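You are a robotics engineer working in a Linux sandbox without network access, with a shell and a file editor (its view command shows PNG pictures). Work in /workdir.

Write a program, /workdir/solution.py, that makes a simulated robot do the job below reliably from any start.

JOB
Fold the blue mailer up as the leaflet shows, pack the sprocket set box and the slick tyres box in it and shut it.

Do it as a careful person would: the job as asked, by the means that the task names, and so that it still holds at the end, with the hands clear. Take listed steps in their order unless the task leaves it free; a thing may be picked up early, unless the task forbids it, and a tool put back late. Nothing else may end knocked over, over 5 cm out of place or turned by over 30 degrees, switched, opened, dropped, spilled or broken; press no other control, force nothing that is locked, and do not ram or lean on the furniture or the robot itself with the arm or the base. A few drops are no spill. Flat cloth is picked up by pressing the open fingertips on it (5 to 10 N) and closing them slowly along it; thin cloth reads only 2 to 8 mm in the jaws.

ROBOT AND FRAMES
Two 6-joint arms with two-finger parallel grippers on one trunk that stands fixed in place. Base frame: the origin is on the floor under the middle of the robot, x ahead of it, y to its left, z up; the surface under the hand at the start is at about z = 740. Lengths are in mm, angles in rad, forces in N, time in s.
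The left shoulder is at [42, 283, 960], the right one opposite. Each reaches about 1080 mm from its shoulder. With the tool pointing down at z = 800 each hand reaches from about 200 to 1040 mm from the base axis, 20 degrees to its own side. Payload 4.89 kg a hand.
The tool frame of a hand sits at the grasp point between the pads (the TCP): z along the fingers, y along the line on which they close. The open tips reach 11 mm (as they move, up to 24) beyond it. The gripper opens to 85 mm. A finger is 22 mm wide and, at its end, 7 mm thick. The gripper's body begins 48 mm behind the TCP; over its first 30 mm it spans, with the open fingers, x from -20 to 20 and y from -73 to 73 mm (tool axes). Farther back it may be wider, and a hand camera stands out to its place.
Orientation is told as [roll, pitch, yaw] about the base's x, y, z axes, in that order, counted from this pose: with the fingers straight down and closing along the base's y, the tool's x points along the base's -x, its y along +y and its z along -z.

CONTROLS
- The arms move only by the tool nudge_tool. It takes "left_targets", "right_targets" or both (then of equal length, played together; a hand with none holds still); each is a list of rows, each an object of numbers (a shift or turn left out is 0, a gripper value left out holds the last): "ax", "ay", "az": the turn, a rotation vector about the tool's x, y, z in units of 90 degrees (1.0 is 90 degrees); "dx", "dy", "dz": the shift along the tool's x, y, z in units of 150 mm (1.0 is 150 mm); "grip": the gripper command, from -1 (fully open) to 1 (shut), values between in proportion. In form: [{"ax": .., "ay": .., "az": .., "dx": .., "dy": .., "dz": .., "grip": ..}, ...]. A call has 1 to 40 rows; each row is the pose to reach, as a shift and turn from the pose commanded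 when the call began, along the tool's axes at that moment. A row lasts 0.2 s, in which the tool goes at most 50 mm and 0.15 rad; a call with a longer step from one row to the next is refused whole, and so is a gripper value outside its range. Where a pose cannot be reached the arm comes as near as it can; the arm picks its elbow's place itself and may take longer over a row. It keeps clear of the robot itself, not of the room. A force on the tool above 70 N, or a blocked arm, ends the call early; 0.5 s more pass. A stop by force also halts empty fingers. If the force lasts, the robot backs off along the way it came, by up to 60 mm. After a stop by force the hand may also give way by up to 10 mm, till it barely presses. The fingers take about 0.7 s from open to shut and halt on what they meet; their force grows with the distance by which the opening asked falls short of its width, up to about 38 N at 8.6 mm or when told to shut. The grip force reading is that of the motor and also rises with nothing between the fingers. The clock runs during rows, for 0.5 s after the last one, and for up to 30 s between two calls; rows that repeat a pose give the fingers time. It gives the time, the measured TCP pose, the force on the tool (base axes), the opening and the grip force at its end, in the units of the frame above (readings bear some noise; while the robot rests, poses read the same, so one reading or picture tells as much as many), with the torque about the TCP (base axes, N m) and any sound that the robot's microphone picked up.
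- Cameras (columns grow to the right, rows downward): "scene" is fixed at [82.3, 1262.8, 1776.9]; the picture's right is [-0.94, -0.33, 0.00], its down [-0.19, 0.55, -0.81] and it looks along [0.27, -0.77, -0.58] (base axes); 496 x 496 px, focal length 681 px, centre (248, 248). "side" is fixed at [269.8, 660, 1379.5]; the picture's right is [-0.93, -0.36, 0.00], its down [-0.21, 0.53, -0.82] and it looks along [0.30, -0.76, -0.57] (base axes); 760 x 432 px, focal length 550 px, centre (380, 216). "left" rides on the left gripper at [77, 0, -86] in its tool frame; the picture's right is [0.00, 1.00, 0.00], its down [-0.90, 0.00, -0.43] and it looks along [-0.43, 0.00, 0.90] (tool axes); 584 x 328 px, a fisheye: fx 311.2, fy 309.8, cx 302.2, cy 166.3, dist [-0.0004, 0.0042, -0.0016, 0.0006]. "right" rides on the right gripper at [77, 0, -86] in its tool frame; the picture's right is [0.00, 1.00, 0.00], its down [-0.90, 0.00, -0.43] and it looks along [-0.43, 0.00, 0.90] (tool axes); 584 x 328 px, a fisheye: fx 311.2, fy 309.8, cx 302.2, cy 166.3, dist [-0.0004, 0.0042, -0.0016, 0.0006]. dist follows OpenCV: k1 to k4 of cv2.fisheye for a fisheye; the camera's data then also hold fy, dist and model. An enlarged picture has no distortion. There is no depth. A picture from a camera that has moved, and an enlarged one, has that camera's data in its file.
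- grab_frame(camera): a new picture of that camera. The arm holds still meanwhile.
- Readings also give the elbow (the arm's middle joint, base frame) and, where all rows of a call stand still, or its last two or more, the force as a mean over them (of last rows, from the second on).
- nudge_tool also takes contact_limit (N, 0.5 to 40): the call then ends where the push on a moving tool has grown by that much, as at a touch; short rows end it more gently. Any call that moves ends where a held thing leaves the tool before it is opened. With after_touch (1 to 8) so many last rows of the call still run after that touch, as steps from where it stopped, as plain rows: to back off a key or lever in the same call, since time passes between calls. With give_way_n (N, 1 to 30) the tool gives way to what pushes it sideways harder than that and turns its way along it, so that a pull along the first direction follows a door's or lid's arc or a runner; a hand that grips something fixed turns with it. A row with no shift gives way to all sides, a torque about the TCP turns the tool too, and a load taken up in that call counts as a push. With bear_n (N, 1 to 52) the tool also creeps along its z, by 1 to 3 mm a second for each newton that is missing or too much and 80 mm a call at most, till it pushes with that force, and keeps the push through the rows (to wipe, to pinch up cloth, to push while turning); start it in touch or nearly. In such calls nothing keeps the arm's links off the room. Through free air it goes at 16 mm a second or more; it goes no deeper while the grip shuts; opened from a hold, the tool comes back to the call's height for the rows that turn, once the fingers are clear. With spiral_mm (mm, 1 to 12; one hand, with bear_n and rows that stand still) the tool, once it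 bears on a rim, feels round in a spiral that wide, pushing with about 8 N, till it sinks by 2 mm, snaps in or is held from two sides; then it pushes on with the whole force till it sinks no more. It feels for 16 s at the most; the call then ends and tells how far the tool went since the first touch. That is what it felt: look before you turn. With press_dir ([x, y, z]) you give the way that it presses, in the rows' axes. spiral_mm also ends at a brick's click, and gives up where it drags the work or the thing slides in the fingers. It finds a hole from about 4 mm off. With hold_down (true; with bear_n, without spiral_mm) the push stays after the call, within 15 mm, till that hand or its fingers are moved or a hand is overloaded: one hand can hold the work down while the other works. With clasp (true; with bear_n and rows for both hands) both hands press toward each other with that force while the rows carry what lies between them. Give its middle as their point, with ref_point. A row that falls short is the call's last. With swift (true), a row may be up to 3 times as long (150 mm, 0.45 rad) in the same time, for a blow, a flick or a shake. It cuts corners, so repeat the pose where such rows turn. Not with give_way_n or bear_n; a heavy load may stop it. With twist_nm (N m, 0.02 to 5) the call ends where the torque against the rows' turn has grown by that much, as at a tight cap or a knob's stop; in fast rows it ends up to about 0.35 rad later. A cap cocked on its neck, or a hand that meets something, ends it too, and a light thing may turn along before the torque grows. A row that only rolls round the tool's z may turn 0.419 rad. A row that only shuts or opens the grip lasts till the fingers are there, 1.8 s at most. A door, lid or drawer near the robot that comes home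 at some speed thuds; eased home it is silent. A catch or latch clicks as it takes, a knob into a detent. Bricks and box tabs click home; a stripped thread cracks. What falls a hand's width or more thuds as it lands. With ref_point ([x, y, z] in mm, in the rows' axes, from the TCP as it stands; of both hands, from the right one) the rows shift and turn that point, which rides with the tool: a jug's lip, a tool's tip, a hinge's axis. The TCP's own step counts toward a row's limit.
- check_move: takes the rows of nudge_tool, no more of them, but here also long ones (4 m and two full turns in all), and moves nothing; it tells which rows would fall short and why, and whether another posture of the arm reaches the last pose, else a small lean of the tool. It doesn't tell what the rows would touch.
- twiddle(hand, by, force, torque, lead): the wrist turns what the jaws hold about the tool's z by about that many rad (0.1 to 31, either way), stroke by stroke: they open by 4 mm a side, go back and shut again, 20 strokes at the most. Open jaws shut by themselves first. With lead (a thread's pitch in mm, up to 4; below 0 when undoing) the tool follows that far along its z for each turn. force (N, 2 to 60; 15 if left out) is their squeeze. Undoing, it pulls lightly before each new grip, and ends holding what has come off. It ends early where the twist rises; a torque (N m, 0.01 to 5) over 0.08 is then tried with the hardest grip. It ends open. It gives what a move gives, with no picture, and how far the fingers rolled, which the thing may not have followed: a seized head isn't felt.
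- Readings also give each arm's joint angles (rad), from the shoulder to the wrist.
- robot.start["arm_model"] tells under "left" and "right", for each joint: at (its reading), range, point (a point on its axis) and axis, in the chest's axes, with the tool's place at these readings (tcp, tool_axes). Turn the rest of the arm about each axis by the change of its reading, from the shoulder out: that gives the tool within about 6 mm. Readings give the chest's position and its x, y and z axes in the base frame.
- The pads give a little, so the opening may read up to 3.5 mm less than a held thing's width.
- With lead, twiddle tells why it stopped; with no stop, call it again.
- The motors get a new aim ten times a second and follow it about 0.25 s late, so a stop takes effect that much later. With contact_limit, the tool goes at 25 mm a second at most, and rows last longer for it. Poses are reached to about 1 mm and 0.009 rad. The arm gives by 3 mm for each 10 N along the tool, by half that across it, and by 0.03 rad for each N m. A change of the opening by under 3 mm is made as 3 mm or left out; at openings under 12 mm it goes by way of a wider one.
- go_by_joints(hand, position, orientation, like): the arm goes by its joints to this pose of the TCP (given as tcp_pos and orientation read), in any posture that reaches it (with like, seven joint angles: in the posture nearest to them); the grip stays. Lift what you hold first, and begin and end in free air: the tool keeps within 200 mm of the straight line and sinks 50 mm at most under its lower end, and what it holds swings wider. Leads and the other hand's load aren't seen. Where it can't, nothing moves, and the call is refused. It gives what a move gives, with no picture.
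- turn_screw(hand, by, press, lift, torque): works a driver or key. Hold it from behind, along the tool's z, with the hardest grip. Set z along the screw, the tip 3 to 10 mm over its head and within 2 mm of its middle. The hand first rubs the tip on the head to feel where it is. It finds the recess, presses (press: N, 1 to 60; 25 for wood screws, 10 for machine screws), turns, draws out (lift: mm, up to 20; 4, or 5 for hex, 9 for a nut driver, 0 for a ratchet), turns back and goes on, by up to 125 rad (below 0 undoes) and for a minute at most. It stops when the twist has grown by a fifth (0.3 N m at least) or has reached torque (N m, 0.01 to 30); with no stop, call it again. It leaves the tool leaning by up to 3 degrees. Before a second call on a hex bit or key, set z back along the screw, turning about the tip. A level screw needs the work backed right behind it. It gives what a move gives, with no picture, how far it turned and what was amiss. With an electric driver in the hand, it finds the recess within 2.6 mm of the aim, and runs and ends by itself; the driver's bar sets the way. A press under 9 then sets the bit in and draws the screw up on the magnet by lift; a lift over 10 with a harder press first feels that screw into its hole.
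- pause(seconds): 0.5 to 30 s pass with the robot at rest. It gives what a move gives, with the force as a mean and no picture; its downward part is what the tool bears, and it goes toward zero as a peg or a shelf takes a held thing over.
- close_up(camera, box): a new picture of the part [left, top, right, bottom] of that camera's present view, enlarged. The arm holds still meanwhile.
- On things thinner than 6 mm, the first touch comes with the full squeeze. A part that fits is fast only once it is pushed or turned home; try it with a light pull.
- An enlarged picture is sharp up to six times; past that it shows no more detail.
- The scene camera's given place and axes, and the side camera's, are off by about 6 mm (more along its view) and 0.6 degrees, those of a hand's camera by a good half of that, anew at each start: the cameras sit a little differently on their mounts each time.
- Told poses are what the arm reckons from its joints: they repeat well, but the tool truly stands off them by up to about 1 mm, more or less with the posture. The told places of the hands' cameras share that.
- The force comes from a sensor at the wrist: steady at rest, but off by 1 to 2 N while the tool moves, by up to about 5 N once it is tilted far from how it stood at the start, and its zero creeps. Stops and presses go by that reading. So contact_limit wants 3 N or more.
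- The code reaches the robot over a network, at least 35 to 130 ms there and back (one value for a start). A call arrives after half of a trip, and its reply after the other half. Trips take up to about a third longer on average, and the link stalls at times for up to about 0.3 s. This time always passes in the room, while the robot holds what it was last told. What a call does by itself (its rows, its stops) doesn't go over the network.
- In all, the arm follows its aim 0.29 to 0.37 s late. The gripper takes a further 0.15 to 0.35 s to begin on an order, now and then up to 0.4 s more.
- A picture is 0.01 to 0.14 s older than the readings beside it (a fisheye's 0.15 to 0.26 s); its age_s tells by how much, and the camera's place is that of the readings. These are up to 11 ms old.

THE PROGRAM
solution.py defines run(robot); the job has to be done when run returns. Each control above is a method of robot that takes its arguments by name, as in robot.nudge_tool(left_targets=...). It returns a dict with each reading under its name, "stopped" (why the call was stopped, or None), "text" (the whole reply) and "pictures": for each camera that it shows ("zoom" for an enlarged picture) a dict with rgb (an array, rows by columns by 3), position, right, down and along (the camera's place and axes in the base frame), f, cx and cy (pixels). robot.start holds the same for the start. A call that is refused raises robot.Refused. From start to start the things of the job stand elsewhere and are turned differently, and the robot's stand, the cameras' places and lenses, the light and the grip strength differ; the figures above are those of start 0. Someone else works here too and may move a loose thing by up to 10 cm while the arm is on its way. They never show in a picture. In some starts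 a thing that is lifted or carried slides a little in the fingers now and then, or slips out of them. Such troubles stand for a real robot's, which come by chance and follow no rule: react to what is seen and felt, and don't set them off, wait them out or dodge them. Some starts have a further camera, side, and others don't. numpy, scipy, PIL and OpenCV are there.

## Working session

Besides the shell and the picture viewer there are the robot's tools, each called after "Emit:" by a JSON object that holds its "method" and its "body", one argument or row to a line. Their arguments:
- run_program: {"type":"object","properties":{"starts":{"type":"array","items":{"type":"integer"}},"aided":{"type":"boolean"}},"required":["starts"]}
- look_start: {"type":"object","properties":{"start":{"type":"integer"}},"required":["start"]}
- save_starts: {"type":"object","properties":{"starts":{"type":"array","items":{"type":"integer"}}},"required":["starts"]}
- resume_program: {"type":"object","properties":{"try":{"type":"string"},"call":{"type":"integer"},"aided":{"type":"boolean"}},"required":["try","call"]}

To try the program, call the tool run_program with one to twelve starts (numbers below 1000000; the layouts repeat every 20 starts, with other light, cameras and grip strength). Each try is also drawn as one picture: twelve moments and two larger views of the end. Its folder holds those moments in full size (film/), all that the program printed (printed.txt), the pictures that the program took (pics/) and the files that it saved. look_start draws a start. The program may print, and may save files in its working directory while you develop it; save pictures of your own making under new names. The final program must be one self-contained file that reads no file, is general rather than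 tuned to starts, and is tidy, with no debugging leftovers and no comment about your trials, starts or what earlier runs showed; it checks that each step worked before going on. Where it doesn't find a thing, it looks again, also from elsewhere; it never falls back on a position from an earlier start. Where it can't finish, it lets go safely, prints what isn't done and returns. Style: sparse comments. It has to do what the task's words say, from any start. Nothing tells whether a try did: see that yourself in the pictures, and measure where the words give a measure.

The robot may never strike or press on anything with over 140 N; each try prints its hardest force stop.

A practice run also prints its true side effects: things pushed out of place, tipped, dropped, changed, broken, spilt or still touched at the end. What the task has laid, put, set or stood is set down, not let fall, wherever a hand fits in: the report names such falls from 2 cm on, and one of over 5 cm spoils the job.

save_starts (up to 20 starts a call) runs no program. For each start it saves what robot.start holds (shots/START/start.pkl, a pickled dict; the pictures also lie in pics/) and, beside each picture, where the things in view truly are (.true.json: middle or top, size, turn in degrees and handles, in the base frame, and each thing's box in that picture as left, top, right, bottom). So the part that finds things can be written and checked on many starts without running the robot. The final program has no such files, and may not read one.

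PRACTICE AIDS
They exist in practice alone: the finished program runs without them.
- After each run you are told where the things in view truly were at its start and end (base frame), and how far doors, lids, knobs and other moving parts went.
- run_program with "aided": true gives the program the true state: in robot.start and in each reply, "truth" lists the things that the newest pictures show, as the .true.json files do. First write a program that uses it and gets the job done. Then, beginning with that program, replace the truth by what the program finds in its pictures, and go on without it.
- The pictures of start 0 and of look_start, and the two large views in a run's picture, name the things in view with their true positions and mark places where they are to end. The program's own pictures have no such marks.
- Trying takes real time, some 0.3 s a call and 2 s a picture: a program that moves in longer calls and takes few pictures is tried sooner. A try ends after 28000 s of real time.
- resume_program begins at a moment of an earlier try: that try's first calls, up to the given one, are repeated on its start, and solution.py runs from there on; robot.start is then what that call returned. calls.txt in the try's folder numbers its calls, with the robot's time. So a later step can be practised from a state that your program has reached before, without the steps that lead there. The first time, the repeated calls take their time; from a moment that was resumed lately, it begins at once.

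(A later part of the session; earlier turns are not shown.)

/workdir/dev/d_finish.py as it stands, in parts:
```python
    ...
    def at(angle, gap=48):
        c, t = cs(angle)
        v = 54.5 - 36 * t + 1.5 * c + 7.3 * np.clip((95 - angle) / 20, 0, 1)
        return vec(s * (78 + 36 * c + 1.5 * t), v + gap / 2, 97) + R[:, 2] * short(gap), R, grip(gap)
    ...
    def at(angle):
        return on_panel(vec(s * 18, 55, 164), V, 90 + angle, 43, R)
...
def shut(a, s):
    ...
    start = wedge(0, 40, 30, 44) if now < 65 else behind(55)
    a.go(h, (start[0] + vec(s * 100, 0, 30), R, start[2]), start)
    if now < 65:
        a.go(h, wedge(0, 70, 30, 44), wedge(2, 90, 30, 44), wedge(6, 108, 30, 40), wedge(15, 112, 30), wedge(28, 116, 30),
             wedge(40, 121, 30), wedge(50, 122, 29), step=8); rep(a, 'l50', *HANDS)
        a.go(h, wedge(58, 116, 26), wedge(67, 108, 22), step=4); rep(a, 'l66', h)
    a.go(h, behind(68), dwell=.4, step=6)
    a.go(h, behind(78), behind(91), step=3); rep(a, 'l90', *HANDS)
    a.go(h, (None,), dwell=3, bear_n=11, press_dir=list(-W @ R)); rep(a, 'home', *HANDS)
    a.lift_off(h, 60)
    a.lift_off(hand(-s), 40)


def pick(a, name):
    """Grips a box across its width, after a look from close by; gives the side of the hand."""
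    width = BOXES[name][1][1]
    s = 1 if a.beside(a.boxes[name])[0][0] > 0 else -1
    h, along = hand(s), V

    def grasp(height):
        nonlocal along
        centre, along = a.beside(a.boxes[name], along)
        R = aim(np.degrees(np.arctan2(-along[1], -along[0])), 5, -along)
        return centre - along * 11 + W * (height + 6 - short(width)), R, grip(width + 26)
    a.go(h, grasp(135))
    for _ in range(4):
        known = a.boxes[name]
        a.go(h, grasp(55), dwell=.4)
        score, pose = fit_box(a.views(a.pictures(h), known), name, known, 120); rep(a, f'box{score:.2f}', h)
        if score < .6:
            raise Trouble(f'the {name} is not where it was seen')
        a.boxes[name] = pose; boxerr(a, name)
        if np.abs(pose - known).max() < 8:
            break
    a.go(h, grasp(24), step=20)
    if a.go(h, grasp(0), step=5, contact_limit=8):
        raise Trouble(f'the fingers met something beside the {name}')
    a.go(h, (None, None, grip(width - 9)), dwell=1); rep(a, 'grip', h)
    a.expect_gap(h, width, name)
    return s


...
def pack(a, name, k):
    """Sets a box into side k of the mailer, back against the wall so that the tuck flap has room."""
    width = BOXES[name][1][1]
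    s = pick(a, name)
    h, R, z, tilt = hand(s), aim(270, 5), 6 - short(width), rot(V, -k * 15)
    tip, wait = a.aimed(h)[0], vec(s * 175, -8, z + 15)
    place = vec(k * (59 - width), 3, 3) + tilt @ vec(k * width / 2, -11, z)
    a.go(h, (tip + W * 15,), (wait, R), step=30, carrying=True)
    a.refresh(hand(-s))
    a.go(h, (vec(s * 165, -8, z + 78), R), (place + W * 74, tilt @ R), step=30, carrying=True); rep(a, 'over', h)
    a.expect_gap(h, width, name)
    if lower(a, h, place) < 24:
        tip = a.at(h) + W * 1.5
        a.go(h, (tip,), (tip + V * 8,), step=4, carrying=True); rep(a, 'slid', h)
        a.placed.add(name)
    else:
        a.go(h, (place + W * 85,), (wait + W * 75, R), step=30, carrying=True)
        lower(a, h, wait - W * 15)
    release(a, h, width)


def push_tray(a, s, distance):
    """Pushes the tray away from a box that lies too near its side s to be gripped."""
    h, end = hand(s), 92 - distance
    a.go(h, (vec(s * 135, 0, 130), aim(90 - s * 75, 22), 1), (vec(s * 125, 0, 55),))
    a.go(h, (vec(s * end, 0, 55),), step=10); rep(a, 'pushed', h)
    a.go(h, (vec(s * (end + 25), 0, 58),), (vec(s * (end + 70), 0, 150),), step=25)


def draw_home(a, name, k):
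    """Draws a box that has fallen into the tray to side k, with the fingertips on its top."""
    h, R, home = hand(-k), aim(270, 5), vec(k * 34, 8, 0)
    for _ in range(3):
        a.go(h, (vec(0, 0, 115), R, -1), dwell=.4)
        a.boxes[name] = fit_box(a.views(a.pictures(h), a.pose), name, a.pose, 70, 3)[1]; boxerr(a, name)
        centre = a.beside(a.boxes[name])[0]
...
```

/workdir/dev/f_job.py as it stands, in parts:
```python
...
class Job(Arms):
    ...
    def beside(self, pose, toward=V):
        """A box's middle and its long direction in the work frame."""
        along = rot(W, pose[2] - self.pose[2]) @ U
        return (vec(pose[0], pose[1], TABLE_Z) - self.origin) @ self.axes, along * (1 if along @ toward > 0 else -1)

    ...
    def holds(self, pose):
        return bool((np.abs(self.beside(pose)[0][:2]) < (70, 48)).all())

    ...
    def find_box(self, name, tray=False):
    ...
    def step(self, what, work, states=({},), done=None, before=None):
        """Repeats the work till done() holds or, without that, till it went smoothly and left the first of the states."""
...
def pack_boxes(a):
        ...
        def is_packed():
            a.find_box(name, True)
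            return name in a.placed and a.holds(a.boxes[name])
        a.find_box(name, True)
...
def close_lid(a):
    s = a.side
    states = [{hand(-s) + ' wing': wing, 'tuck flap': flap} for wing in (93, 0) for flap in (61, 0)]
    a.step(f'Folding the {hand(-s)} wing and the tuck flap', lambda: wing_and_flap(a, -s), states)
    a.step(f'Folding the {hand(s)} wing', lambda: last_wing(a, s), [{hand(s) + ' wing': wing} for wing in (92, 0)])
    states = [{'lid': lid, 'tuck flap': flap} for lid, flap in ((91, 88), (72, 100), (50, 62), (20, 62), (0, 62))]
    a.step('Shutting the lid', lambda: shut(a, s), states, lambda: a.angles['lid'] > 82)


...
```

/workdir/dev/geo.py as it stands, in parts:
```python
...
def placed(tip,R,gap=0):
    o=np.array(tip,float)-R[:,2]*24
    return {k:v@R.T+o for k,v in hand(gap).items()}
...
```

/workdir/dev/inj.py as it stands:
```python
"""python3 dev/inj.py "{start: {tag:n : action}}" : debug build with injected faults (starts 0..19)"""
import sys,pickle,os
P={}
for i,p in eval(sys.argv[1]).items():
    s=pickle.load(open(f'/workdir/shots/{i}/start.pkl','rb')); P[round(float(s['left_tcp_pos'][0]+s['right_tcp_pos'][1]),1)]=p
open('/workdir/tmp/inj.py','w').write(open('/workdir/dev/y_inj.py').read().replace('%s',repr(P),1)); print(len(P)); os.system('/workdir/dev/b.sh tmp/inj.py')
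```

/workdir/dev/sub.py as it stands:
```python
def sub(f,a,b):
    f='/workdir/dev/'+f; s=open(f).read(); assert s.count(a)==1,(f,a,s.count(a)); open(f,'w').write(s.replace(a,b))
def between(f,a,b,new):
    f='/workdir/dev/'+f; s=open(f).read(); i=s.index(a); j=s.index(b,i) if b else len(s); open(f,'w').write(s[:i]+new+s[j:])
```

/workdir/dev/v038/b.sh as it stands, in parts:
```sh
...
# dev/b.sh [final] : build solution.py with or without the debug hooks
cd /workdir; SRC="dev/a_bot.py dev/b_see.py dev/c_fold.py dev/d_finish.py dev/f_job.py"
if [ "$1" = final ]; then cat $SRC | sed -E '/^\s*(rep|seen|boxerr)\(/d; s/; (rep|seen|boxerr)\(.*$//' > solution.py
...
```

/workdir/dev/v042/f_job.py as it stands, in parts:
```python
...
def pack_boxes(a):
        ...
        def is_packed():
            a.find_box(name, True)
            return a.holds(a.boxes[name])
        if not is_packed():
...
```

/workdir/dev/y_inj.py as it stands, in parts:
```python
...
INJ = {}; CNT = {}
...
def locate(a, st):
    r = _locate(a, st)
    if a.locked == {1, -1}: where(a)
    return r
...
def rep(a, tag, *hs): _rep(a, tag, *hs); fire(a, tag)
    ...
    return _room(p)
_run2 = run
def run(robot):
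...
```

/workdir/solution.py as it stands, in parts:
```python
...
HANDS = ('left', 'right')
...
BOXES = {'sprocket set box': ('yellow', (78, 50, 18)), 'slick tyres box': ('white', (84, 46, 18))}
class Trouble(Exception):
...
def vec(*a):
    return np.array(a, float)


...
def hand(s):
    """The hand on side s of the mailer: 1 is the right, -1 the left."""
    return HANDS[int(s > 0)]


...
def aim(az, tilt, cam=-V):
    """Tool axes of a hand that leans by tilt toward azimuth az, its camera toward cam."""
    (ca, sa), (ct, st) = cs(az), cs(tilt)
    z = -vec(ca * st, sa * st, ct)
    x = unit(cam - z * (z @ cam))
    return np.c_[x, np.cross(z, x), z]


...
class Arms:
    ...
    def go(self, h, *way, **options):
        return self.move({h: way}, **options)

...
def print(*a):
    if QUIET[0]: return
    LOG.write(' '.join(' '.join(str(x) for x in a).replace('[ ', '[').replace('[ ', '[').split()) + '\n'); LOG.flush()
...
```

```bash
cd /workdir && awk '/INJECT/{f=1} f' runs/047_start4/log.txt | cut -c1-170 | head -70
```

```text
INJECT cross slip [-37.3 -8. 84.5]
true sproc [-37. 3. 11.] -1 0
true slick [260. 154. 8.] -27 0
Packing the sprocket set box: injected
see 0 83990 0.04 [529. 17.7 -91.1] err[1. 0.7 -1.1] FW89/89 BW89/89 L-1/-1 TF-1/0
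true sproc [-37. 3. 11.] -1 0
true slick [260. 154. 8.] -27 0
sprocket set box[0.54, 0.54, 0.54, 0.51, 0.34, 0.82, 0.83, 0.85] #190 t412 M[1 -1 1] 1 0
box [532. 44.7 -181.1] err[1. -9.3 -0.1]
== Packing the sprocket set box #190 t412 M[1 -1 1] 1 0
box [535. 55.2 -182.1] err[4. 1.2 -1.1]
touch0.2 #194 t421 M[1 -1 1] 1 0
drawn #195 t425 L[33.3 9.1 21.4] F[-5 0 9] M[72 3 1] 2 0
box [536.5 -16.8 -181.1] err[2.5 -0.8 -1.1]
see 0 83968 0.03 [531.2 -53.4 -89.7] err[0.2 0.6 -0.7] FW90/89 BW89/89 L0/-1 TF-3/0
see 0 83402 0.04 [531.7 -53.5 -89.7] err[0.7 0.5 -0.7] FW90/89 BW89/89 L0/-1 TF-2/0
true sproc [-38. 4. 11.] -1 0
true slick [192. 148. 8.] -28 0
sprocket set box[0.54, 0.55, 0.55, 0.52, 0.32, 0.82, 0.84, 0.84] #204 t432 M[0 -1 1] 1 0
box [533.2 -26.5 -180.7] err[-0.8 -10.5 -0.7]
slick tyres box[0.69, 0.16, 0.05, 0.03, 0.68, 0.3, 0.03, 0.03] #204 t432 M[0 -1 1] 1 0
box [687.2 -246. -42. ] err[5.2 -3. -15. ]
== Packing the slick tyres box #204 t432 M[0 -1 1] 1 0
box0.91 #207 t438 R[185.5 146.4 58.7] F[0 0 0] g74.1 M[0 -1 1] 1 0
box [684.2 -243. -27. ] err[2.2 -0. 0. ]
box0.88 #209 t440 R[185.4 142.1 59.2] F[-1 0 0] g74.1 M[0 -1 1] 1 0
box [682.7 -243. -27. ] err[0.7 -0. 0. ]
grip #212 t446 R[184.9 140.5 4.1] F[-1 0 1] g45.3 M[0 -1 1] 1 0
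see 0 59370 0.07 [489.2 -42.9 -112.5] err[-8.8 4.1 -1.5] FW90/89 BW84/90 L6/1 TF-2/0
over #215 t451 R[-34.8 -8.1 86.5] F[0 -1 -1] g45.3 M[-155 -28 1] -37 0 BW91 L2 RWT93 RIW86 RLW11
set #216 t453 R[-34.3 -8.1 62.3] F[0 -1 -1] g45.3 M[-155 -28 1] -38 0
set #218 t460 R[174.9 -7.8 5.6] F[0 0 -1] g45.3 M[-155 -28 1] -38 0
see 0 105264 0.35 [536.3 110.9 -2.6] err[14.3 -0.1 147.4] FW89/89 BW111/91 L9/2 TF1/0
see 0 103736 0.18 [528.7 111. 20. ] err[6.7 -0. 170. ] FW89/89 BW114/91 L8/2 TF-5/0
see 0 191451 0.03 [521. 113.7 -149.7] err[-1. 2.7 0.3] FW91/89 BW91/91 L0/2 TF3/0
true sproc [-36. 2. 11.] 1 0
true slick [243. 226. 8.] 38 0
slick tyres box[0.53, 0.17, 0.08, 0.07, 0.66, 0.3, 0.21, 0.22] #229 t471 M[1 3 1] -0 0
box [423. -204.8 -23. ] err[-2. 1.2 -1. ]
== Packing the slick tyres box #229 t471 M[1 3 1] -0 0
box0.91 #232 t476 R[251.8 215.7 59.3] F[0 0 0] g71.3 M[1 3 1] -0 0
box [426. -204.8 -23. ] err[1. 1.2 -1. ]
grip #235 t481 R[249.1 217.6 4.3] F[0 0 0] g45.6 M[1 3 1] -0 0
see 0 119461 0.02 [522.1 109.5 -149.8] err[0.1 -1.5 0.2] FW90/89 BW93/91 L-1/2 TF-1/0
over #238 t487 R[-34.6 -7.7 86.6] F[1 -1 -1] g45.6 M[-1 4 1] 2 0
set #239 t490 R[-35.2 -7.7 30.9] F[-1 -1 1] g45.6 M[-1 4 1] 2 0
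slid #240 t491 R[-34.4 0.1 31.8] F[0 -2 -1] g45.6 M[-2 5 1] 1 0
see 0 112256 0.03 [534.5 58.9 -118.6] err[-0.5 1.9 -0.6] FW91/89 BW92/90 L-5/-1 TF0/-1
true sproc [-36. 4. 11.] 0 0
true slick [-33. 6. 29.] 0 0
slick tyres box[0.79, 0.8, 0.8, 0.76, 0.2, 0.66, 0.66, 0.6] #245 t498 M[1 1 1] 1 0 L-1
box [558.5 60.4 -208.6] err[2.5 -22.6 -0.6]
== Folding the right wing and the tuck flap #245 t498 M[1 1 1] 1 0
see 0 22548 0.06 [534.2 60.1 -118.3] err[-0.8 3.1 -0.3] FW92/90 BW91/90 L-3/-1 TF-2/-1
astride #248 t503 L[-53.6 51.9 122.6] F[1 1 1] g85.2 M[1 1 1] 1 0
lid #250 t507 L[-53.9 53.8 121.8] F[1 0 1] g2.8 M[1 1 1] 1 0
wing #254 t522 L[-54.4 54. 121.7] F[0 0 7] g3.1 R[44.9 48.6 97.2] F[5 -3 -2] g12.4 M[0 2 2] -0 0 RLW163
flap #258 t534 L[-54.4 54.3 121.6] F[2 0 7] g3.1 R[10.4 7.1 161.3] F[2 -2 2] M[0 0 2] -0 1 TF107 RLW95
see 0 116057 0.02 [-20738, -4400, -23100] [537.4 58.9 -118.2] err[0.4 1.9 0.8] FW90/90 BW90/90 L-1/-1 TF59/60
true sproc [-36. 3. 11.] 1 0
true slick [-32. 6. 29.] 1 0
== Folding the left wing #264 t544 M[2 1 1] -1 0 TF60
see 0 60537 0.01 [538.5 56.5 -118.6] err[1.5 -0.5 0.4] FW90/90 BW89/90 L2/-1 TF58/60
touch1.4 #268 t552 M[2 1 1] -1 0
side #269 t554 R[86.1 -4.5 61.1] F[2 -3 20] g45.9 M[2 1 1] -1 0
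wing #272 t566 L[-45.1 48.9 97.7] F[0 0 1] g14.9 R[86.8 -4.6 60.9] F[2 -2 22] g45.9 M[2 1 2] -1 0 LWT93 LIW86 LLW159
! 275 ['stopped in row 3 (right hand): the held thing left the tool; the commanded pose is now t
see 0 107601 0.02 [-6775] [537.4 58.8 -117.8] err[0.4 1.8 1.2] FW90/90 BW90/89 L-2/-1 TF59/60
true sproc [-36. 3. 11.] 1 0
true slick [-33. 7. 29.] 1 0
```

```bash
cd /workdir && awk '/INJECT/{f=1} f' runs/047_start9/log.txt | cut -c1-200 | tail -22; awk '/INJECT/{f=1} f' runs/047_start8/log.txt | cut -c1-200 | tail -8
```

```text
== Folding the right wing #237 t524 M[1 -1 1] 0 0 L-1 TF61
see 0 42168 0.03 [411.1 21. -92.1] err[1.1 4. -0.1] FW90/90 BW89/89 L1/-1 TF61/61
touch-0.4 #241 t531 M[1 -1 1] 0 0
side #242 t533 L[-87.6 -4.2 59.2] F[-2 -1 20] g45.9 M[1 -1 1] 0 0
wing #245 t546 L[-87.9 -4.1 58.3] F[-3 -1 22] g46.6 R[44.5 48.3 97.3] F[0 2 0] g14.4 M[1 -1 2] 0 0 BW89 RLW162
! 248 ['stopped in row 3 (left hand): the held thing left the tool; the commanded pose is now th
see 0 86098 0.04 [-2043] [411.5 17.4 -91.5] err[1.5 0.4 0.5] FW90/90 BW90/89 L-1/-1 TF60/61
true sproc [31. 10. 11.] -1 0
true slick [-9. -5. 22.] -1 32
== Shutting the lid #252 t556 M[0 -1 1] -0 0 RLW94
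see 0 43319 0.04 [410.9 20.3 -91.9] err[0.9 3.3 0.1] FW90/90 BW90/89 L-1/-1 TF61/61
touch-0.1 #256 t563 M[0 -1 1] -0 0
side #257 t564 L[-87.1 -4.9 59.6] F[-1 -2 20] g45.5 M[0 -1 1] -0 0
l50 #259 t573 L[-87.1 -4.4 58.9] F[-1 -3 23] g46.2 R[11.5 -9.1 103.3] F[-1 0 8] g44.0 M[0 -1 1] -0 0 L45 TF122
l66 #260 t575 R[10.2 -14. 82.3] F[0 -1 8] g61.0 M[0 -1 1] -0 0 L62 TF110
l90 #262 t580 L[-87.5 -4.5 58.6] F[-3 -2 20] g46.2 R[7.8 -27.9 68.7] F[-1 7 21] g77.3 M[1 -1 1] -0 0 L76 TF101
home #263 t585 L[-87.5 -4.4 58.6] F[-3 -2 21] g46.2 R[8.6 -31.6 67.5] F[0 1 2] g72.5 M[1 -1 1] -0 0 L84 TF96
! 265 ['stopped in row 3 (left hand): the held thing left the tool; the commanded pose is now th
see 0 55310 0.01 [56, -16659, -39253, -38981] [409.7 16.8 -91.9] err[-0.3 0.8 0.1] FW89/89 BW90/91 L99/83 TF88/96
true sproc [31. 10. 11.] -1 0
true slick [-23. -1. 11.] 7 0
The mailer is folded, packed and shut.
l66 #281 t610 R[9.4 -13.9 81.8] F[-1 -3 7] g60.0 M[1 -1 1] 0 0 L64 TF114
l90 #283 t614 L[-88.7 -4.4 58.3] F[-3 0 21] g44.9 R[7.7 -31.3 61.8] F[2 0 4] g72.8 M[1 -1 1] -1 0 L91 TF88
home #284 t618 L[-88.7 -4.5 58.3] F[-3 0 20] g44.9 R[7.7 -30.9 60.8] F[0 1 11] g73.2 M[1 -1 1] -1 0
! 286 ['stopped in row 3 (left hand): the held thing left the tool; the commanded pose is now th
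see 0 55039 0.01 [-24, -16798, -39172, -38886] [524.7 6.5 -90.4] err[-0.3 1.5 0.6] FW90/89 BW90/89 L99/91 TF88/88
true sproc [31. 11. 11.] 1 0
true slick [-9. 4. 21.] 1 150
The mailer is folded, packed and shut.
```

```bash
cd /workdir && for d in runs/047_start* runs/04[12]_start*; do [ -f $d/log.txt ] && echo "${d##*/} $(grep -B5 '^home' $d/log.txt | grep -E '^(touch|home)' | tail -2 | sed -E 's/#[0-9]+ t[0-9]+//; s/M\[[^]]*\]//' | tr '\n' ' ' | cut -c1-150)"; done; sed -n '/^def astride/,/^def [b-z]/p' dev/c_fold.py; grep -n "locked" dev/*_*.py | grep -v -e final -e _032
```

```text
047_start0 touch-0.7   -0 0 home  L[-8.3 -30.5 59.9] F[-1 2 11] g73.9 R[88.8 -4.6 58.2] F[2 -1 22] g45.6  -0 0 
047_start1 touch0.1   1 0 home  L[-8. -31. 60.3] F[-2 2 10] g73.9 R[88.8 -3.4 58.6] F[3 -3 21] g45.5  1 0 
047_start10 touch0.7   -1 0 home  L[-7.8 -30.4 59.2] F[-1 2 11] g74.8 R[88.6 -3.2 59.4] F[1 -2 22] g45.6  0 0 
047_start11 touch-0.8   1 0 home  L[-88.2 -4.1 57.6] F[0 -2 21] g46.4 R[7.7 -30.3 59.5] F[1 4 11] g74.5  -0 0 TF88 
047_start2 touch-0.4   -0 0 home  L[-88.1 -4.4 58.3] F[-2 -3 22] g45.6 R[8.8 -31.5 60.5] F[-2 0 11] g73.5  -1 0 
047_start3 touch0.3   0 0 home  L[-88.7 -3.8 58.7] F[-2 -1 21] g45.1 R[7.7 -30.5 60. ] F[-3 2 12] g73.7  -1 0 
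047_start4 touch1.0   -1 0 home  L[-8. -31.5 60.4] F[2 2 10] g72.8 R[87.1 -4.3 60.1] F[3 -3 20] g45.9  -0 0 
047_start5 touch0.3   0 0 home  L[-88.3 -3.6 57.8] F[-5 -1 21] g45.9 R[8.5 -30.5 59.5] F[-1 2 13] g74.1  -1 0 
047_start6 touch-0.4   0 0 home  L[-88. -4.1 58.2] F[-2 -5 21] g46.0 R[8.4 -30.5 60. ] F[0 1 11] g73.6  0 0 L92 TF88 
047_start7 touch0.1   0 0 home  L[-7.9 -30.3 59.9] F[-1 1 10] g74.4 R[87.7 -4.2 58.7] F[4 -1 23] g46.0  0 0 
047_start8 touch-0.7   0 0 home  L[-88.7 -4.5 58.3] F[-3 0 20] g44.9 R[7.7 -30.9 60.8] F[0 1 11] g73.2  -1 0 
047_start9 touch-0.1   -0 0 home  L[-87.5 -4.4 58.6] F[-3 -2 21] g46.2 R[8.6 -31.6 67.5] F[0 1 2] g72.5  -0 0 L84 TF96 
041_start1 touch-1.2   1 0 home  L[-7.9 -30.9 60. ] F[1 1 11] g73.9 R[90.7 -4.7 57.1] F[4 -3 22] g45.5  1 0 
041_start2 touch0.2   0 0 home  L[-88.1 -4.7 58.2] F[-2 -3 22] g45.9 R[8.1 -30.8 60.2] F[2 1 11] g73.5  -2 0 
041_start3 
041_start4 touch1.1   0 0 home  L[-8.5 -29.5 70.1] F[1 2 12] g74.4 R[87.6 -4.6 61.1] F[0 -3 21] g45.6  0 0 
041_start6 touch-0.1   -0 0 home  L[-87.9 -3.5 58.3] F[-1 -5 21] g46.0 R[8.7 -29.4 60. ] F[1 1 11] g74.0  -0 0 
041_start7 touch-0.5   -0 0 home  L[-7.7 -29.9 59.8] F[1 1 11] g74.0 R[87.5 -4.9 58.5] F[2 -1 21] g46.0  -0 0 
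041_start8 
042_start11 touch-0.8   -0 0 home  L[-88.7 -3.3 57.7] F[-1 -3 22] g46.1 R[7.6 -30.2 59.7] F[-1 2 11] g73.6  -0 0 L92 TF88 
042_start3 touch1.0   -0 0 home  L[-88. -3.9 59.5] F[-3 0 20] g44.9 R[7.6 -30.9 60.2] F[-2 3 11] g73.7  -0 0 
042_start5 touch-0.2   1 0 home  L[-88.8 -3.8 56.6] F[-5 -2 21] g45.6 R[8.9 -30.6 59.9] F[1 1 11] g73.4  -0 0 
042_start8 touch-0.0   -1 0 home  L[-88.5 -3.7 58.2] F[-3 -1 21] g44.9 R[8. -30.3 60.2] F[1 0 11] g74.0  -1 0 
042_start9 touch0.0   -0 0 home  L[-87.8 -4.8 57.7] F[-4 -3 21] g46.2 R[7.8 -31.2 60.1] F[-2 2 11] g74.4  -2 0 
def astride(s, tilt):
    """Leaning to side s with the jaws closing along v and the camera above."""
    return aim(90 - 90 * s, tilt, -s * U)


def on_panel(hinge, out, angle, radius, R, clear=0):
dev/c_fold.py:263:            a.locked.add(s)
dev/f_job.py:30:        self.boxes, self.shots, self.locked, self.placed, self.side = {}, {}, set(), set(), 1
dev/f_job.py:203:               lambda: k in a.locked and a.angles[parts[0]] == 90, make_room)
dev/y_inj.py:20:    if a.locked == {1, -1}: where(a)
```

```bash
cd /workdir && python3 - <<'E'
exec(open('dev/sub.py').read())
s=open('dev/d_finish.py').read()
i=s.index('def push_tray')
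s=s[:i]+'''def push_tray(a, s, distance):
    h, end = hand(s), 92 - distance
    a.go(h, (vec(s * 135, 0, 130), aim(90 - s * 75, 22), 1), (vec(s * 125, 0, 55),))
    a.go(h, (vec(s * end, 0, 55),), step=10); rep(a, 'pushed', h)
    a.go(h, (vec(s * (end + 25), 0, 58),), (vec(s * (end + 70), 0, 150),), step=25)


def stow(a, name, k):
    """Packs a box or, if the hand cannot get at it, pushes the tray away from it."""
    if crowding(a, name) > 0:
        push_tray(a, box_side(a, name), min(100, crowding(a, name) + 30))
    else:
        pack(a, name, k)
'''
open('dev/d_finish.py','w').write(s)
sub('d_finish.py','''def pick(a, name):
''','''def box_side(a, name):
    return 1 if a.beside(a.boxes[name])[0][0] > 0 else -1


def crowding(a, name):
    """By how much a box lies too near the folded tray, or its wings, to be gripped."""
    u, v, _ = a.beside(a.boxes[name])[0]
    return (205 if v > 20 else 160) - abs(u) if len(a.locked) == 2 and -90 < v < 200 else 0


def pick(a, name):
''')
sub('d_finish.py','''    width = BOXES[name][1][1]
    s = 1 if a.beside(a.boxes[name])[0][0] > 0 else -1
    h, along''','''    width, s = BOXES[name][1][1], box_side(a, name)
    h, along''')
sub('d_finish.py','''        if np.abs(pose - known).max() < 8:''','''        if crowding(a, name) > 0:
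            raise Trouble(f'the {name} lies too near the mailer')
        if np.abs(pose - known).max() < 8:''')
sub('d_finish.py','vec(s * 175, -8, z + 15)','vec(s * 215, -8, z + 15)')
sub('d_finish.py','''        a.placed.add(name)
''','')
sub('d_finish.py',"""rep(a, 'home', *HANDS)
""","""rep(a, 'home', *HANDS)
    a.lid_home = a.at(h)[2] < 64
""")
sub('f_job.py','self.boxes, self.shots, self.locked, self.placed, self.side = {}, {}, set(), set(), 1','self.boxes, self.shots, self.locked, self.lid_home, self.side = {}, {}, set(), False, 1')
sub('f_job.py','return name in a.placed and a.holds(a.boxes[name])','return a.holds(a.boxes[name])')
sub('f_job.py',"lambda: a.angles['lid'] > 82)","lambda: a.lid_home and a.angles['lid'] > 82)")
s=open('dev/y_inj.py').read()
s=s.replace('''_run2 = run''','''_pack_boxes = pack_boxes
def pack_boxes(a):
    if 'near' in INJ:
        name = list(BOXES)[INJ['near'][0]]; a.find_box(name, True); u = a.beside(a.boxes[name])[0][0]
        print('INJECT near', u); push_tray(a, -box_side(a, name), abs(u) - INJ['near'][1]); a.locate([{}])
    _pack_boxes(a)
_run2 = run''')
open('dev/y_inj.py','w').write(s)
E
dev/b.sh final; diff dev/final_044.py solution.py
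python3 dev/inj.py "{0:{'near':(1,185)},1:{'near':(1,210)},3:{'near':(1,212)},4:{'near':(1,170)},6:{'near':(0,150)},7:{'near':(0,208)},8:{'cross:2':(75,12)},9:{'cross:2':(40,12)},12:{'cross:1':(5,12)},13:{'cross:2':(5,12)},14:{'l90:1':'x'},15:{'cross:1':(110,12),'cross:3':(190,12)}}"
```

```text
built
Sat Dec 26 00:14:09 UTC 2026
767a768
>     a.lid_home = a.at(h)[2] < 64
771a773,782
> def box_side(a, name):
>     return 1 if a.beside(a.boxes[name])[0][0] > 0 else -1
> 
> 
> def crowding(a, name):
>     """By how much a box lies too near the folded tray, or its wings, to be gripped."""
>     u, v, _ = a.beside(a.boxes[name])[0]
>     return (205 if v > 20 else 160) - abs(u) if len(a.locked) == 2 and -90 < v < 200 else 0
> 
> 
774,775c785
<     width = BOXES[name][1][1]
<     s = 1 if a.beside(a.boxes[name])[0][0] > 0 else -1
---
>     width, s = BOXES[name][1][1], box_side(a, name)
790a801,802
>         if crowding(a, name) > 0:
>             raise Trouble(f'the {name} lies too near the mailer')
826c838
<     tip, wait = a.aimed(h)[0], vec(s * 175, -8, z + 15)
---
>     tip, wait = a.aimed(h)[0], vec(s * 215, -8, z + 15)
840a853,867
> def push_tray(a, s, distance):
>     h, end = hand(s), 92 - distance
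>     a.go(h, (vec(s * 135, 0, 130), aim(90 - s * 75, 22), 1), (vec(s * 125, 0, 55),))
>     a.go(h, (vec(s * end, 0, 55),), step=10)
>     a.go(h, (vec(s * (end + 25), 0, 58),), (vec(s * (end + 70), 0, 150),), step=25)
> 
> 
> def stow(a, name, k):
>     """Packs a box or, if the hand cannot get at it, pushes the tray away from it."""
>     if crowding(a, name) > 0:
>         push_tray(a, box_side(a, name), min(100, crowding(a, name) + 30))
>     else:
>         pack(a, name, k)
> 
> 
868c895
<         self.boxes, self.shots, self.locked, self.side = {}, {}, set(), 1
---
>         self.boxes, self.shots, self.locked, self.lid_home, self.side = {}, {}, set(), False, 1
994c1021
<         for _ in range(4):
---
>         for _ in range(5):
1048,1049c1075,1076
<         if not is_packed():
<             a.step(f'Packing the {name}', lambda: pack(a, name, k), done=is_packed)
---
>         a.find_box(name, True)
>         a.step(f'Packing the {name}', lambda: stow(a, name, k), done=is_packed)
1058c1085
<     a.step('Shutting the lid', lambda: shut(a, s), states, lambda: a.angles['lid'] > 82)
---
>     a.step('Shutting the lid', lambda: shut(a, s), states, lambda: a.lid_home and a.angles['lid'] > 82)
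built
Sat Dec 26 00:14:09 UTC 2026
12
```

```bash
cd /workdir && python3 - <<'E'
exec(open('dev/sub.py').read())
sub('f_job.py',"""        a.find_box(name, True)
        a.step(f'Packing the {name}', lambda: stow(a, name, k), done=is_packed)""","""        if not is_packed():
            a.step(f'Packing the {name}', lambda: stow(a, name, k), done=is_packed)""")
E
python3 dev/inj.py "{0:{'near':(1,185)},1:{'near':(1,210)},3:{'near':(1,212)},4:{'near':(1,170)},6:{'near':(0,150)},7:{'near':(0,208)},8:{'cross:2':(75,12)},9:{'cross:2':(40,12)},12:{'cross:1':(5,12)},13:{'cross:2':(5,12)},14:{'l90:1':'x'},15:{'cross:1':(110,12),'cross:3':(190,12)}}"
```

```text
built
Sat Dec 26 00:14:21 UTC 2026
12
```

Emit:
{"method": "run_program", "body": {
  "starts": [0,1,3,4,6,7,8,9,12,13,14,15],
  "aided": true
}}

```text
start 0: the program ran to its end; ended at 570 s after 265 calls; force stops 0; side effects: none; picture: runs/048_start0/film.png
truly, at the start (base frame, mm): blue mailer middle [454.0, -42.0, 741.0], turned -62.0 degrees; sprocket set box middle [603.0, 250.0, 749.0], turned -1.0 degrees; blue mailer inside top [457.0, -40.0, 743.0], turned -62.0 degrees; slick tyres box middle [504.0, -317.0, 749.0], turned -33.0 degrees; blue mailer right inner wall middle [541.0, -204.0, 741.0], turned to -0.0 degrees (shut 90.0, open 0.0); blue mailer right wall top middle [525.0, -174.0, 741.0], turned to -0.0 degrees (shut 90.0, open 0.0); mailer leaflet middle [871.0, 95.0, 873.0], turned -90.0 degrees; blue mailer left lid wing middle [554.0, 120.0, 741.0], turned to 0.0 degrees (shut 90.0, open 0.0); blue mailer tuck flap middle [667.0, 73.0, 741.0], turned to -0.0 degrees (shut 90.0, open 0.0); blue mailer right outer wall middle [508.0, -143.0, 741.0], turned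 to -0.0 degrees (shut 90.0, open 0.0); blue mailer right front ear middle [430.0, -171.0, 741.0], turned to -0.0 degrees (shut 90.0, open 0.0); blue mailer lid middle [599.0, 36.0, 741.0], turned to -0.0 degrees (shut 90.0, open 0.0); blue mailer right back ear middle [574.0, -94.0, 741.0], turned to 0.0 degrees (shut 90.0, open 0.0); blue mailer left back ear middle [477.0, 87.0, 741.0], turned to 0.0 degrees (shut 90.0, open 0.0); blue mailer back wall middle [527.0, -2.0, 741.0], turned to -0.0 degrees (shut 90.0, open 0.0); blue mailer front wall middle [381.0, -81.0, 741.0], turned to 0.0 degrees (shut 90.0, open 0.0)
truly, at the end (base frame, mm): blue mailer middle [432.0, -85.0, 741.0], turned -87.0 degrees; sprocket set box middle [444.0, -120.0, 752.0], turned 3.0 degrees; blue mailer inside top [436.0, -84.0, 743.0], turned -87.0 degrees; slick tyres box middle [437.0, -49.0, 752.0], turned 4.0 degrees; blue mailer right wall top middle [436.0, -165.0, 804.0], turned to 93.9 degrees (shut 90.0, open 0.0); blue mailer left wall top middle [427.0, -5.0, 804.0], turned to 92.3 degrees (shut 90.0, open 0.0); blue mailer left back ear middle [456.0, -3.0, 771.0], turned to 89.5 degrees (shut 90.0, open 0.0); blue mailer right outer wall middle [436.0, -168.0, 773.0], turned to 89.6 degrees (shut 90.0, open 0.0); blue mailer right back ear middle [464.0, -163.0, 771.0], turned to 90.0 degrees (shut 90.0, open 0.0); blue mailer right lid wing middle [437.0, -155.0, 779.0], turned to 92.9 degrees (shut 90.0, open 0.0); blue mailer left outer wall middle [427.0, -1.0, 773.0], turned to 89.6 degrees (shut 90.0, open 0.0); blue mailer left lid wing middle [429.0, -14.0, 779.0], turned to 93.2 degrees (shut 90.0, open 0.0); blue mailer right inner wall middle [436.0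, -161.0, 773.0], turned to 85.4 degrees (shut 90.0, open 0.0); blue mailer left inner wall middle [428.0, -8.0, 774.0], turned to 87.0 degrees (shut 90.0, open 0.0); blue mailer right front ear middle [407.0, -166.0, 772.0], turned to 89.7 degrees (shut 90.0, open 0.0); blue mailer left front ear middle [398.0, -6.0, 772.0], turned to 89.4 degrees (shut 90.0, open 0.0)
truly, parts that move: blue mailer right inner wall turns from 90 (shut) to 0 (open) degrees: -0 at the start, -0 to 109.5 on the way, 85.4 at the end; blue mailer right wall top turns from 90 (shut) to 0 (open) degrees: -0 at the start, -1.3 to 98.1 on the way, 93.9 at the end; blue mailer left lid wing turns from 90 (shut) to 0 (open) degrees: 0 at the start, -0.2 to 160.8 on the way, 93.2 at the end; blue mailer tuck flap turns from 90 (shut) to 0 (open) degrees: -0 at the start, -0 to 125.1 on the way, 88.2 at the end; blue mailer right outer wall turns from 90 (shut) to 0 (open) degrees: -0 at the start, -0 to 90.4 on the way, 89.6 at the end; blue mailer right front ear turns from 90 (shut) to 0 (open) degrees: -0 at the start, -42.2 to 157.6 on the way, 89.7 at the end; blue mailer lid turns from 90 (shut) to 0 (open) degrees: -0 at the start, -5.2 to 91.5 on the way, 91.4 at the end; blue mailer right back ear turns from 90 (shut) to 0 (open) degrees: 0 at the start, -20.1 to 161.8 on the way, 90 at the end

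start 1: the program ran to its end; ended at 552 s after 256 calls; force stops 0; side effects: none; picture: runs/048_start1/film.png
truly, at the start (base frame, mm): blue mailer middle [550.0, -61.0, 741.0], turned -54.0 degrees; sprocket set box middle [548.0, 304.0, 749.0], turned 30.0 degrees; blue mailer inside top [553.0, -59.0, 743.0], turned -54.0 degrees; slick tyres box middle [570.0, -358.0, 749.0], turned -126.0 degrees; blue mailer right inner wall middle [658.0, -209.0, 741.0], turned to -0.0 degrees (shut 90.0, open 0.0); blue mailer right wall top middle [638.0, -182.0, 741.0], turned to -0.0 degrees (shut 90.0, open 0.0); blue mailer right front ear middle [544.0, -192.0, 741.0], turned to -0.0 degrees (shut 90.0, open 0.0); blue mailer right outer wall middle [618.0, -154.0, 741.0], turned to -0.0 degrees (shut 90.0, open 0.0); blue mailer right back ear middle [676.0, -96.0, 741.0], turned to 0.0 degrees (shut 90.0, open 0.0); blue mailer front wall middle [483.0, -110.0, 741.0], turned to 0.0 degrees (shut 90.0, open 0.0); blue mailer right lid wing middle [739.0, -41.0, 741.0], turned to 0.0 degrees (shut 90.0, open 0.0); blue mailer back wall middle [617.0, -12.0, 741.0], turned to -0.0 degrees (shut 90.0, open 0.0); blue mailer left lid wing middle [627.0, 113.0, 741.0], turned to 0.0 degrees (shut 90.0, open 0.0); blue mailer tuck flap middle [745.0, 82.0, 741.0], turned to -0.0 degrees (shut 90.0, open 0.0); blue mailer lid middle [683.0, 36.0, 741.0], turned to -0.0 degrees (shut 90.0, open 0.0); blue mailer left back ear middle [555.0, 70.0, 741.0], turned to 0.0 degrees (shut 90.0, open 0.0)
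truly, at the end (base frame, mm): blue mailer middle [521.0, -145.0, 741.0], turned -90.0 degrees; sprocket set box middle [531.0, -179.0, 752.0], turned 0.0 degrees; blue mailer inside top [525.0, -145.0, 743.0], turned -90.0 degrees; slick tyres box middle [528.0, -109.0, 752.0], turned -179.0 degrees; blue mailer left wall top middle [522.0, -64.0, 804.0], turned to 92.6 degrees (shut 90.0, open 0.0); blue mailer right wall top middle [521.0, -225.0, 804.0], turned to 94.0 degrees (shut 90.0, open 0.0); blue mailer left back ear middle [550.0, -65.0, 771.0], turned to 89.5 degrees (shut 90.0, open 0.0); blue mailer left outer wall middle [522.0, -61.0, 773.0], turned to 89.6 degrees (shut 90.0, open 0.0); blue mailer right back ear middle [549.0, -225.0, 771.0], turned to 89.9 degrees (shut 90.0, open 0.0); blue mailer left lid wing middle [523.0, -74.0, 779.0], turned to 92.8 degrees (shut 90.0, open 0.0); blue mailer right outer wall middle [521.0, -228.0, 773.0], turned to 89.6 degrees (shut 90.0, open 0.0); blue mailer right lid wing middle [522.0, -215.0, 779.0], turned to 93.7 degrees (shut 90.0, open 0.0); blue mailer left inner wall middle [522.0, -68.0, 774.0], turned to 86.7 degrees (shut 90.0, open 0.0); blue mailer right inner wall middle [521.0, -221.0, 773.0], turned to 85.3 degrees (shut 90.0, open 0.0); blue mailer left front ear middle [492.0, -64.0, 772.0], turned to 89.4 degrees (shut 90.0, open 0.0); blue mailer right front ear middle [492.0, -224.0, 772.0], turned to 89.8 degrees (shut 90.0, open 0.0)
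truly, parts that move: blue mailer right inner wall turns from 90 (shut) to 0 (open) degrees: -0 at the start, -0 to 109.6 on the way, 85.3 at the end; blue mailer right wall top turns from 90 (shut) to 0 (open) degrees: -0 at the start, -1 to 97.6 on the way, 94 at the end; blue mailer right front ear turns from 90 (shut) to 0 (open) degrees: -0 at the start, -49.7 to 157.8 on the way, 89.8 at the end; blue mailer right outer wall turns from 90 (shut) to 0 (open) degrees: -0 at the start, -0 to 90.4 on the way, 89.6 at the end; blue mailer right back ear turns from 90 (shut) to 0 (open) degrees: 0 at the start, -21.2 to 161.1 on the way, 89.9 at the end; blue mailer front wall turns from 90 (shut) to 0 (open) degrees: 0 at the start, 0 to 152.5 on the way, 89.2 at the end; blue mailer right lid wing turns from 90 (shut) to 0 (open) degrees: 0 at the start, -1.3 to 161.2 on the way, 93.7 at the end; blue mailer back wall turns from 90 (shut) to 0 (open) degrees: -0 at the start, -0 to 145.7 on the way, 89.4 at the end

start 3: the program ran to its end; ended at 555 s after 264 calls; force stops 0; side effects: none; picture: runs/048_start3/film.png
truly, at the start (base frame, mm): blue mailer middle [460.0, 57.0, 741.0], turned -100.0 degrees; sprocket set box middle [528.0, 359.0, 749.0], turned 138.0 degrees; blue mailer inside top [464.0, 56.0, 743.0], turned -100.0 degrees; slick tyres box middle [587.0, -302.0, 749.0], turned -169.0 degrees; blue mailer left inner wall middle [491.0, 238.0, 741.0], turned to -0.0 degrees (shut 90.0, open 0.0); blue mailer right back ear middle [523.0, -58.0, 741.0], turned to 0.0 degrees (shut 90.0, open 0.0); blue mailer right inner wall middle [429.0, -124.0, 741.0], turned to -0.0 degrees (shut 90.0, open 0.0); blue mailer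 right lid wing middle [606.0, -64.0, 741.0], turned to 0.0 degrees (shut 90.0, open 0.0); blue mailer right wall top middle [435.0, -91.0, 741.0], turned to -0.0 degrees (shut 90.0, open 0.0); blue mailer left wall top middle [485.0, 205.0, 741.0], turned to -0.0 degrees (shut 90.0, open 0.0); blue mailer right outer wall middle [441.0, -57.0, 741.0], turned to -0.0 degrees (shut 90.0, open 0.0); blue mailer left outer wall middle [479.0, 170.0, 741.0], turned to -0.0 degrees (shut 90.0, open 0.0); blue mailer left back ear middle [558.0, 144.0, 741.0], turned to 0.0 degrees (shut 90.0, open 0.0); blue mailer back wall middle [542.0, 43.0, 741.0], turned to -0.0 degrees (shut 90.0, open 0.0); blue mailer left front ear middle [397.0, 172.0, 741.0], turned to -0.0 degrees (shut 90.0, open 0.0); blue mailer lid middle [622.0, 29.0, 741.0], turned to -0.0 degrees (shut 90.0, open 0.0)
truly, at the end (base frame, mm): blue mailer middle [449.0, -90.0, 741.0], turned -92.0 degrees; sprocket set box middle [458.0, -127.0, 752.0], turned 179.0 degrees; blue mailer inside top [453.0, -90.0, 743.0], turned -92.0 degrees; slick tyres box middle [457.0, -57.0, 752.0], turned 179.0 degrees; blue mailer left wall top middle [452.0, -10.0, 804.0], turned to 92.8 degrees (shut 90.0, open 0.0); blue mailer right wall top middle [447.0, -170.0, 804.0], turned to 94.1 degrees (shut 90.0, open 0.0); blue mailer right back ear middle [475.0, -171.0, 771.0], turned to 89.5 degrees (shut 90.0, open 0.0); blue mailer left outer wall middle [452.0, -6.0, 773.0], turned to 89.6 degrees (shut 90.0, open 0.0); blue mailer left back ear middle [480.0, -10.0, 771.0], turned to 89.5 degrees (shut 90.0, open 0.0); blue mailer right outer wall middle [447.0, -173.0, 773.0], turned to 89.6 degrees (shut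 90.0, open 0.0); blue mailer right lid wing middle [449.0, -160.0, 779.0], turned to 93.3 degrees (shut 90.0, open 0.0); blue mailer left lid wing middle [453.0, -19.0, 779.0], turned to 92.9 degrees (shut 90.0, open 0.0); blue mailer left inner wall middle [451.0, -13.0, 774.0], turned to 86.6 degrees (shut 90.0, open 0.0); blue mailer right inner wall middle [447.0, -166.0, 773.0], turned to 85.3 degrees (shut 90.0, open 0.0); blue mailer left front ear middle [422.0, -9.0, 772.0], turned to 89.4 degrees (shut 90.0, open 0.0); blue mailer right front ear middle [417.0, -169.0, 772.0], turned to 89.4 degrees (shut 90.0, open 0.0)
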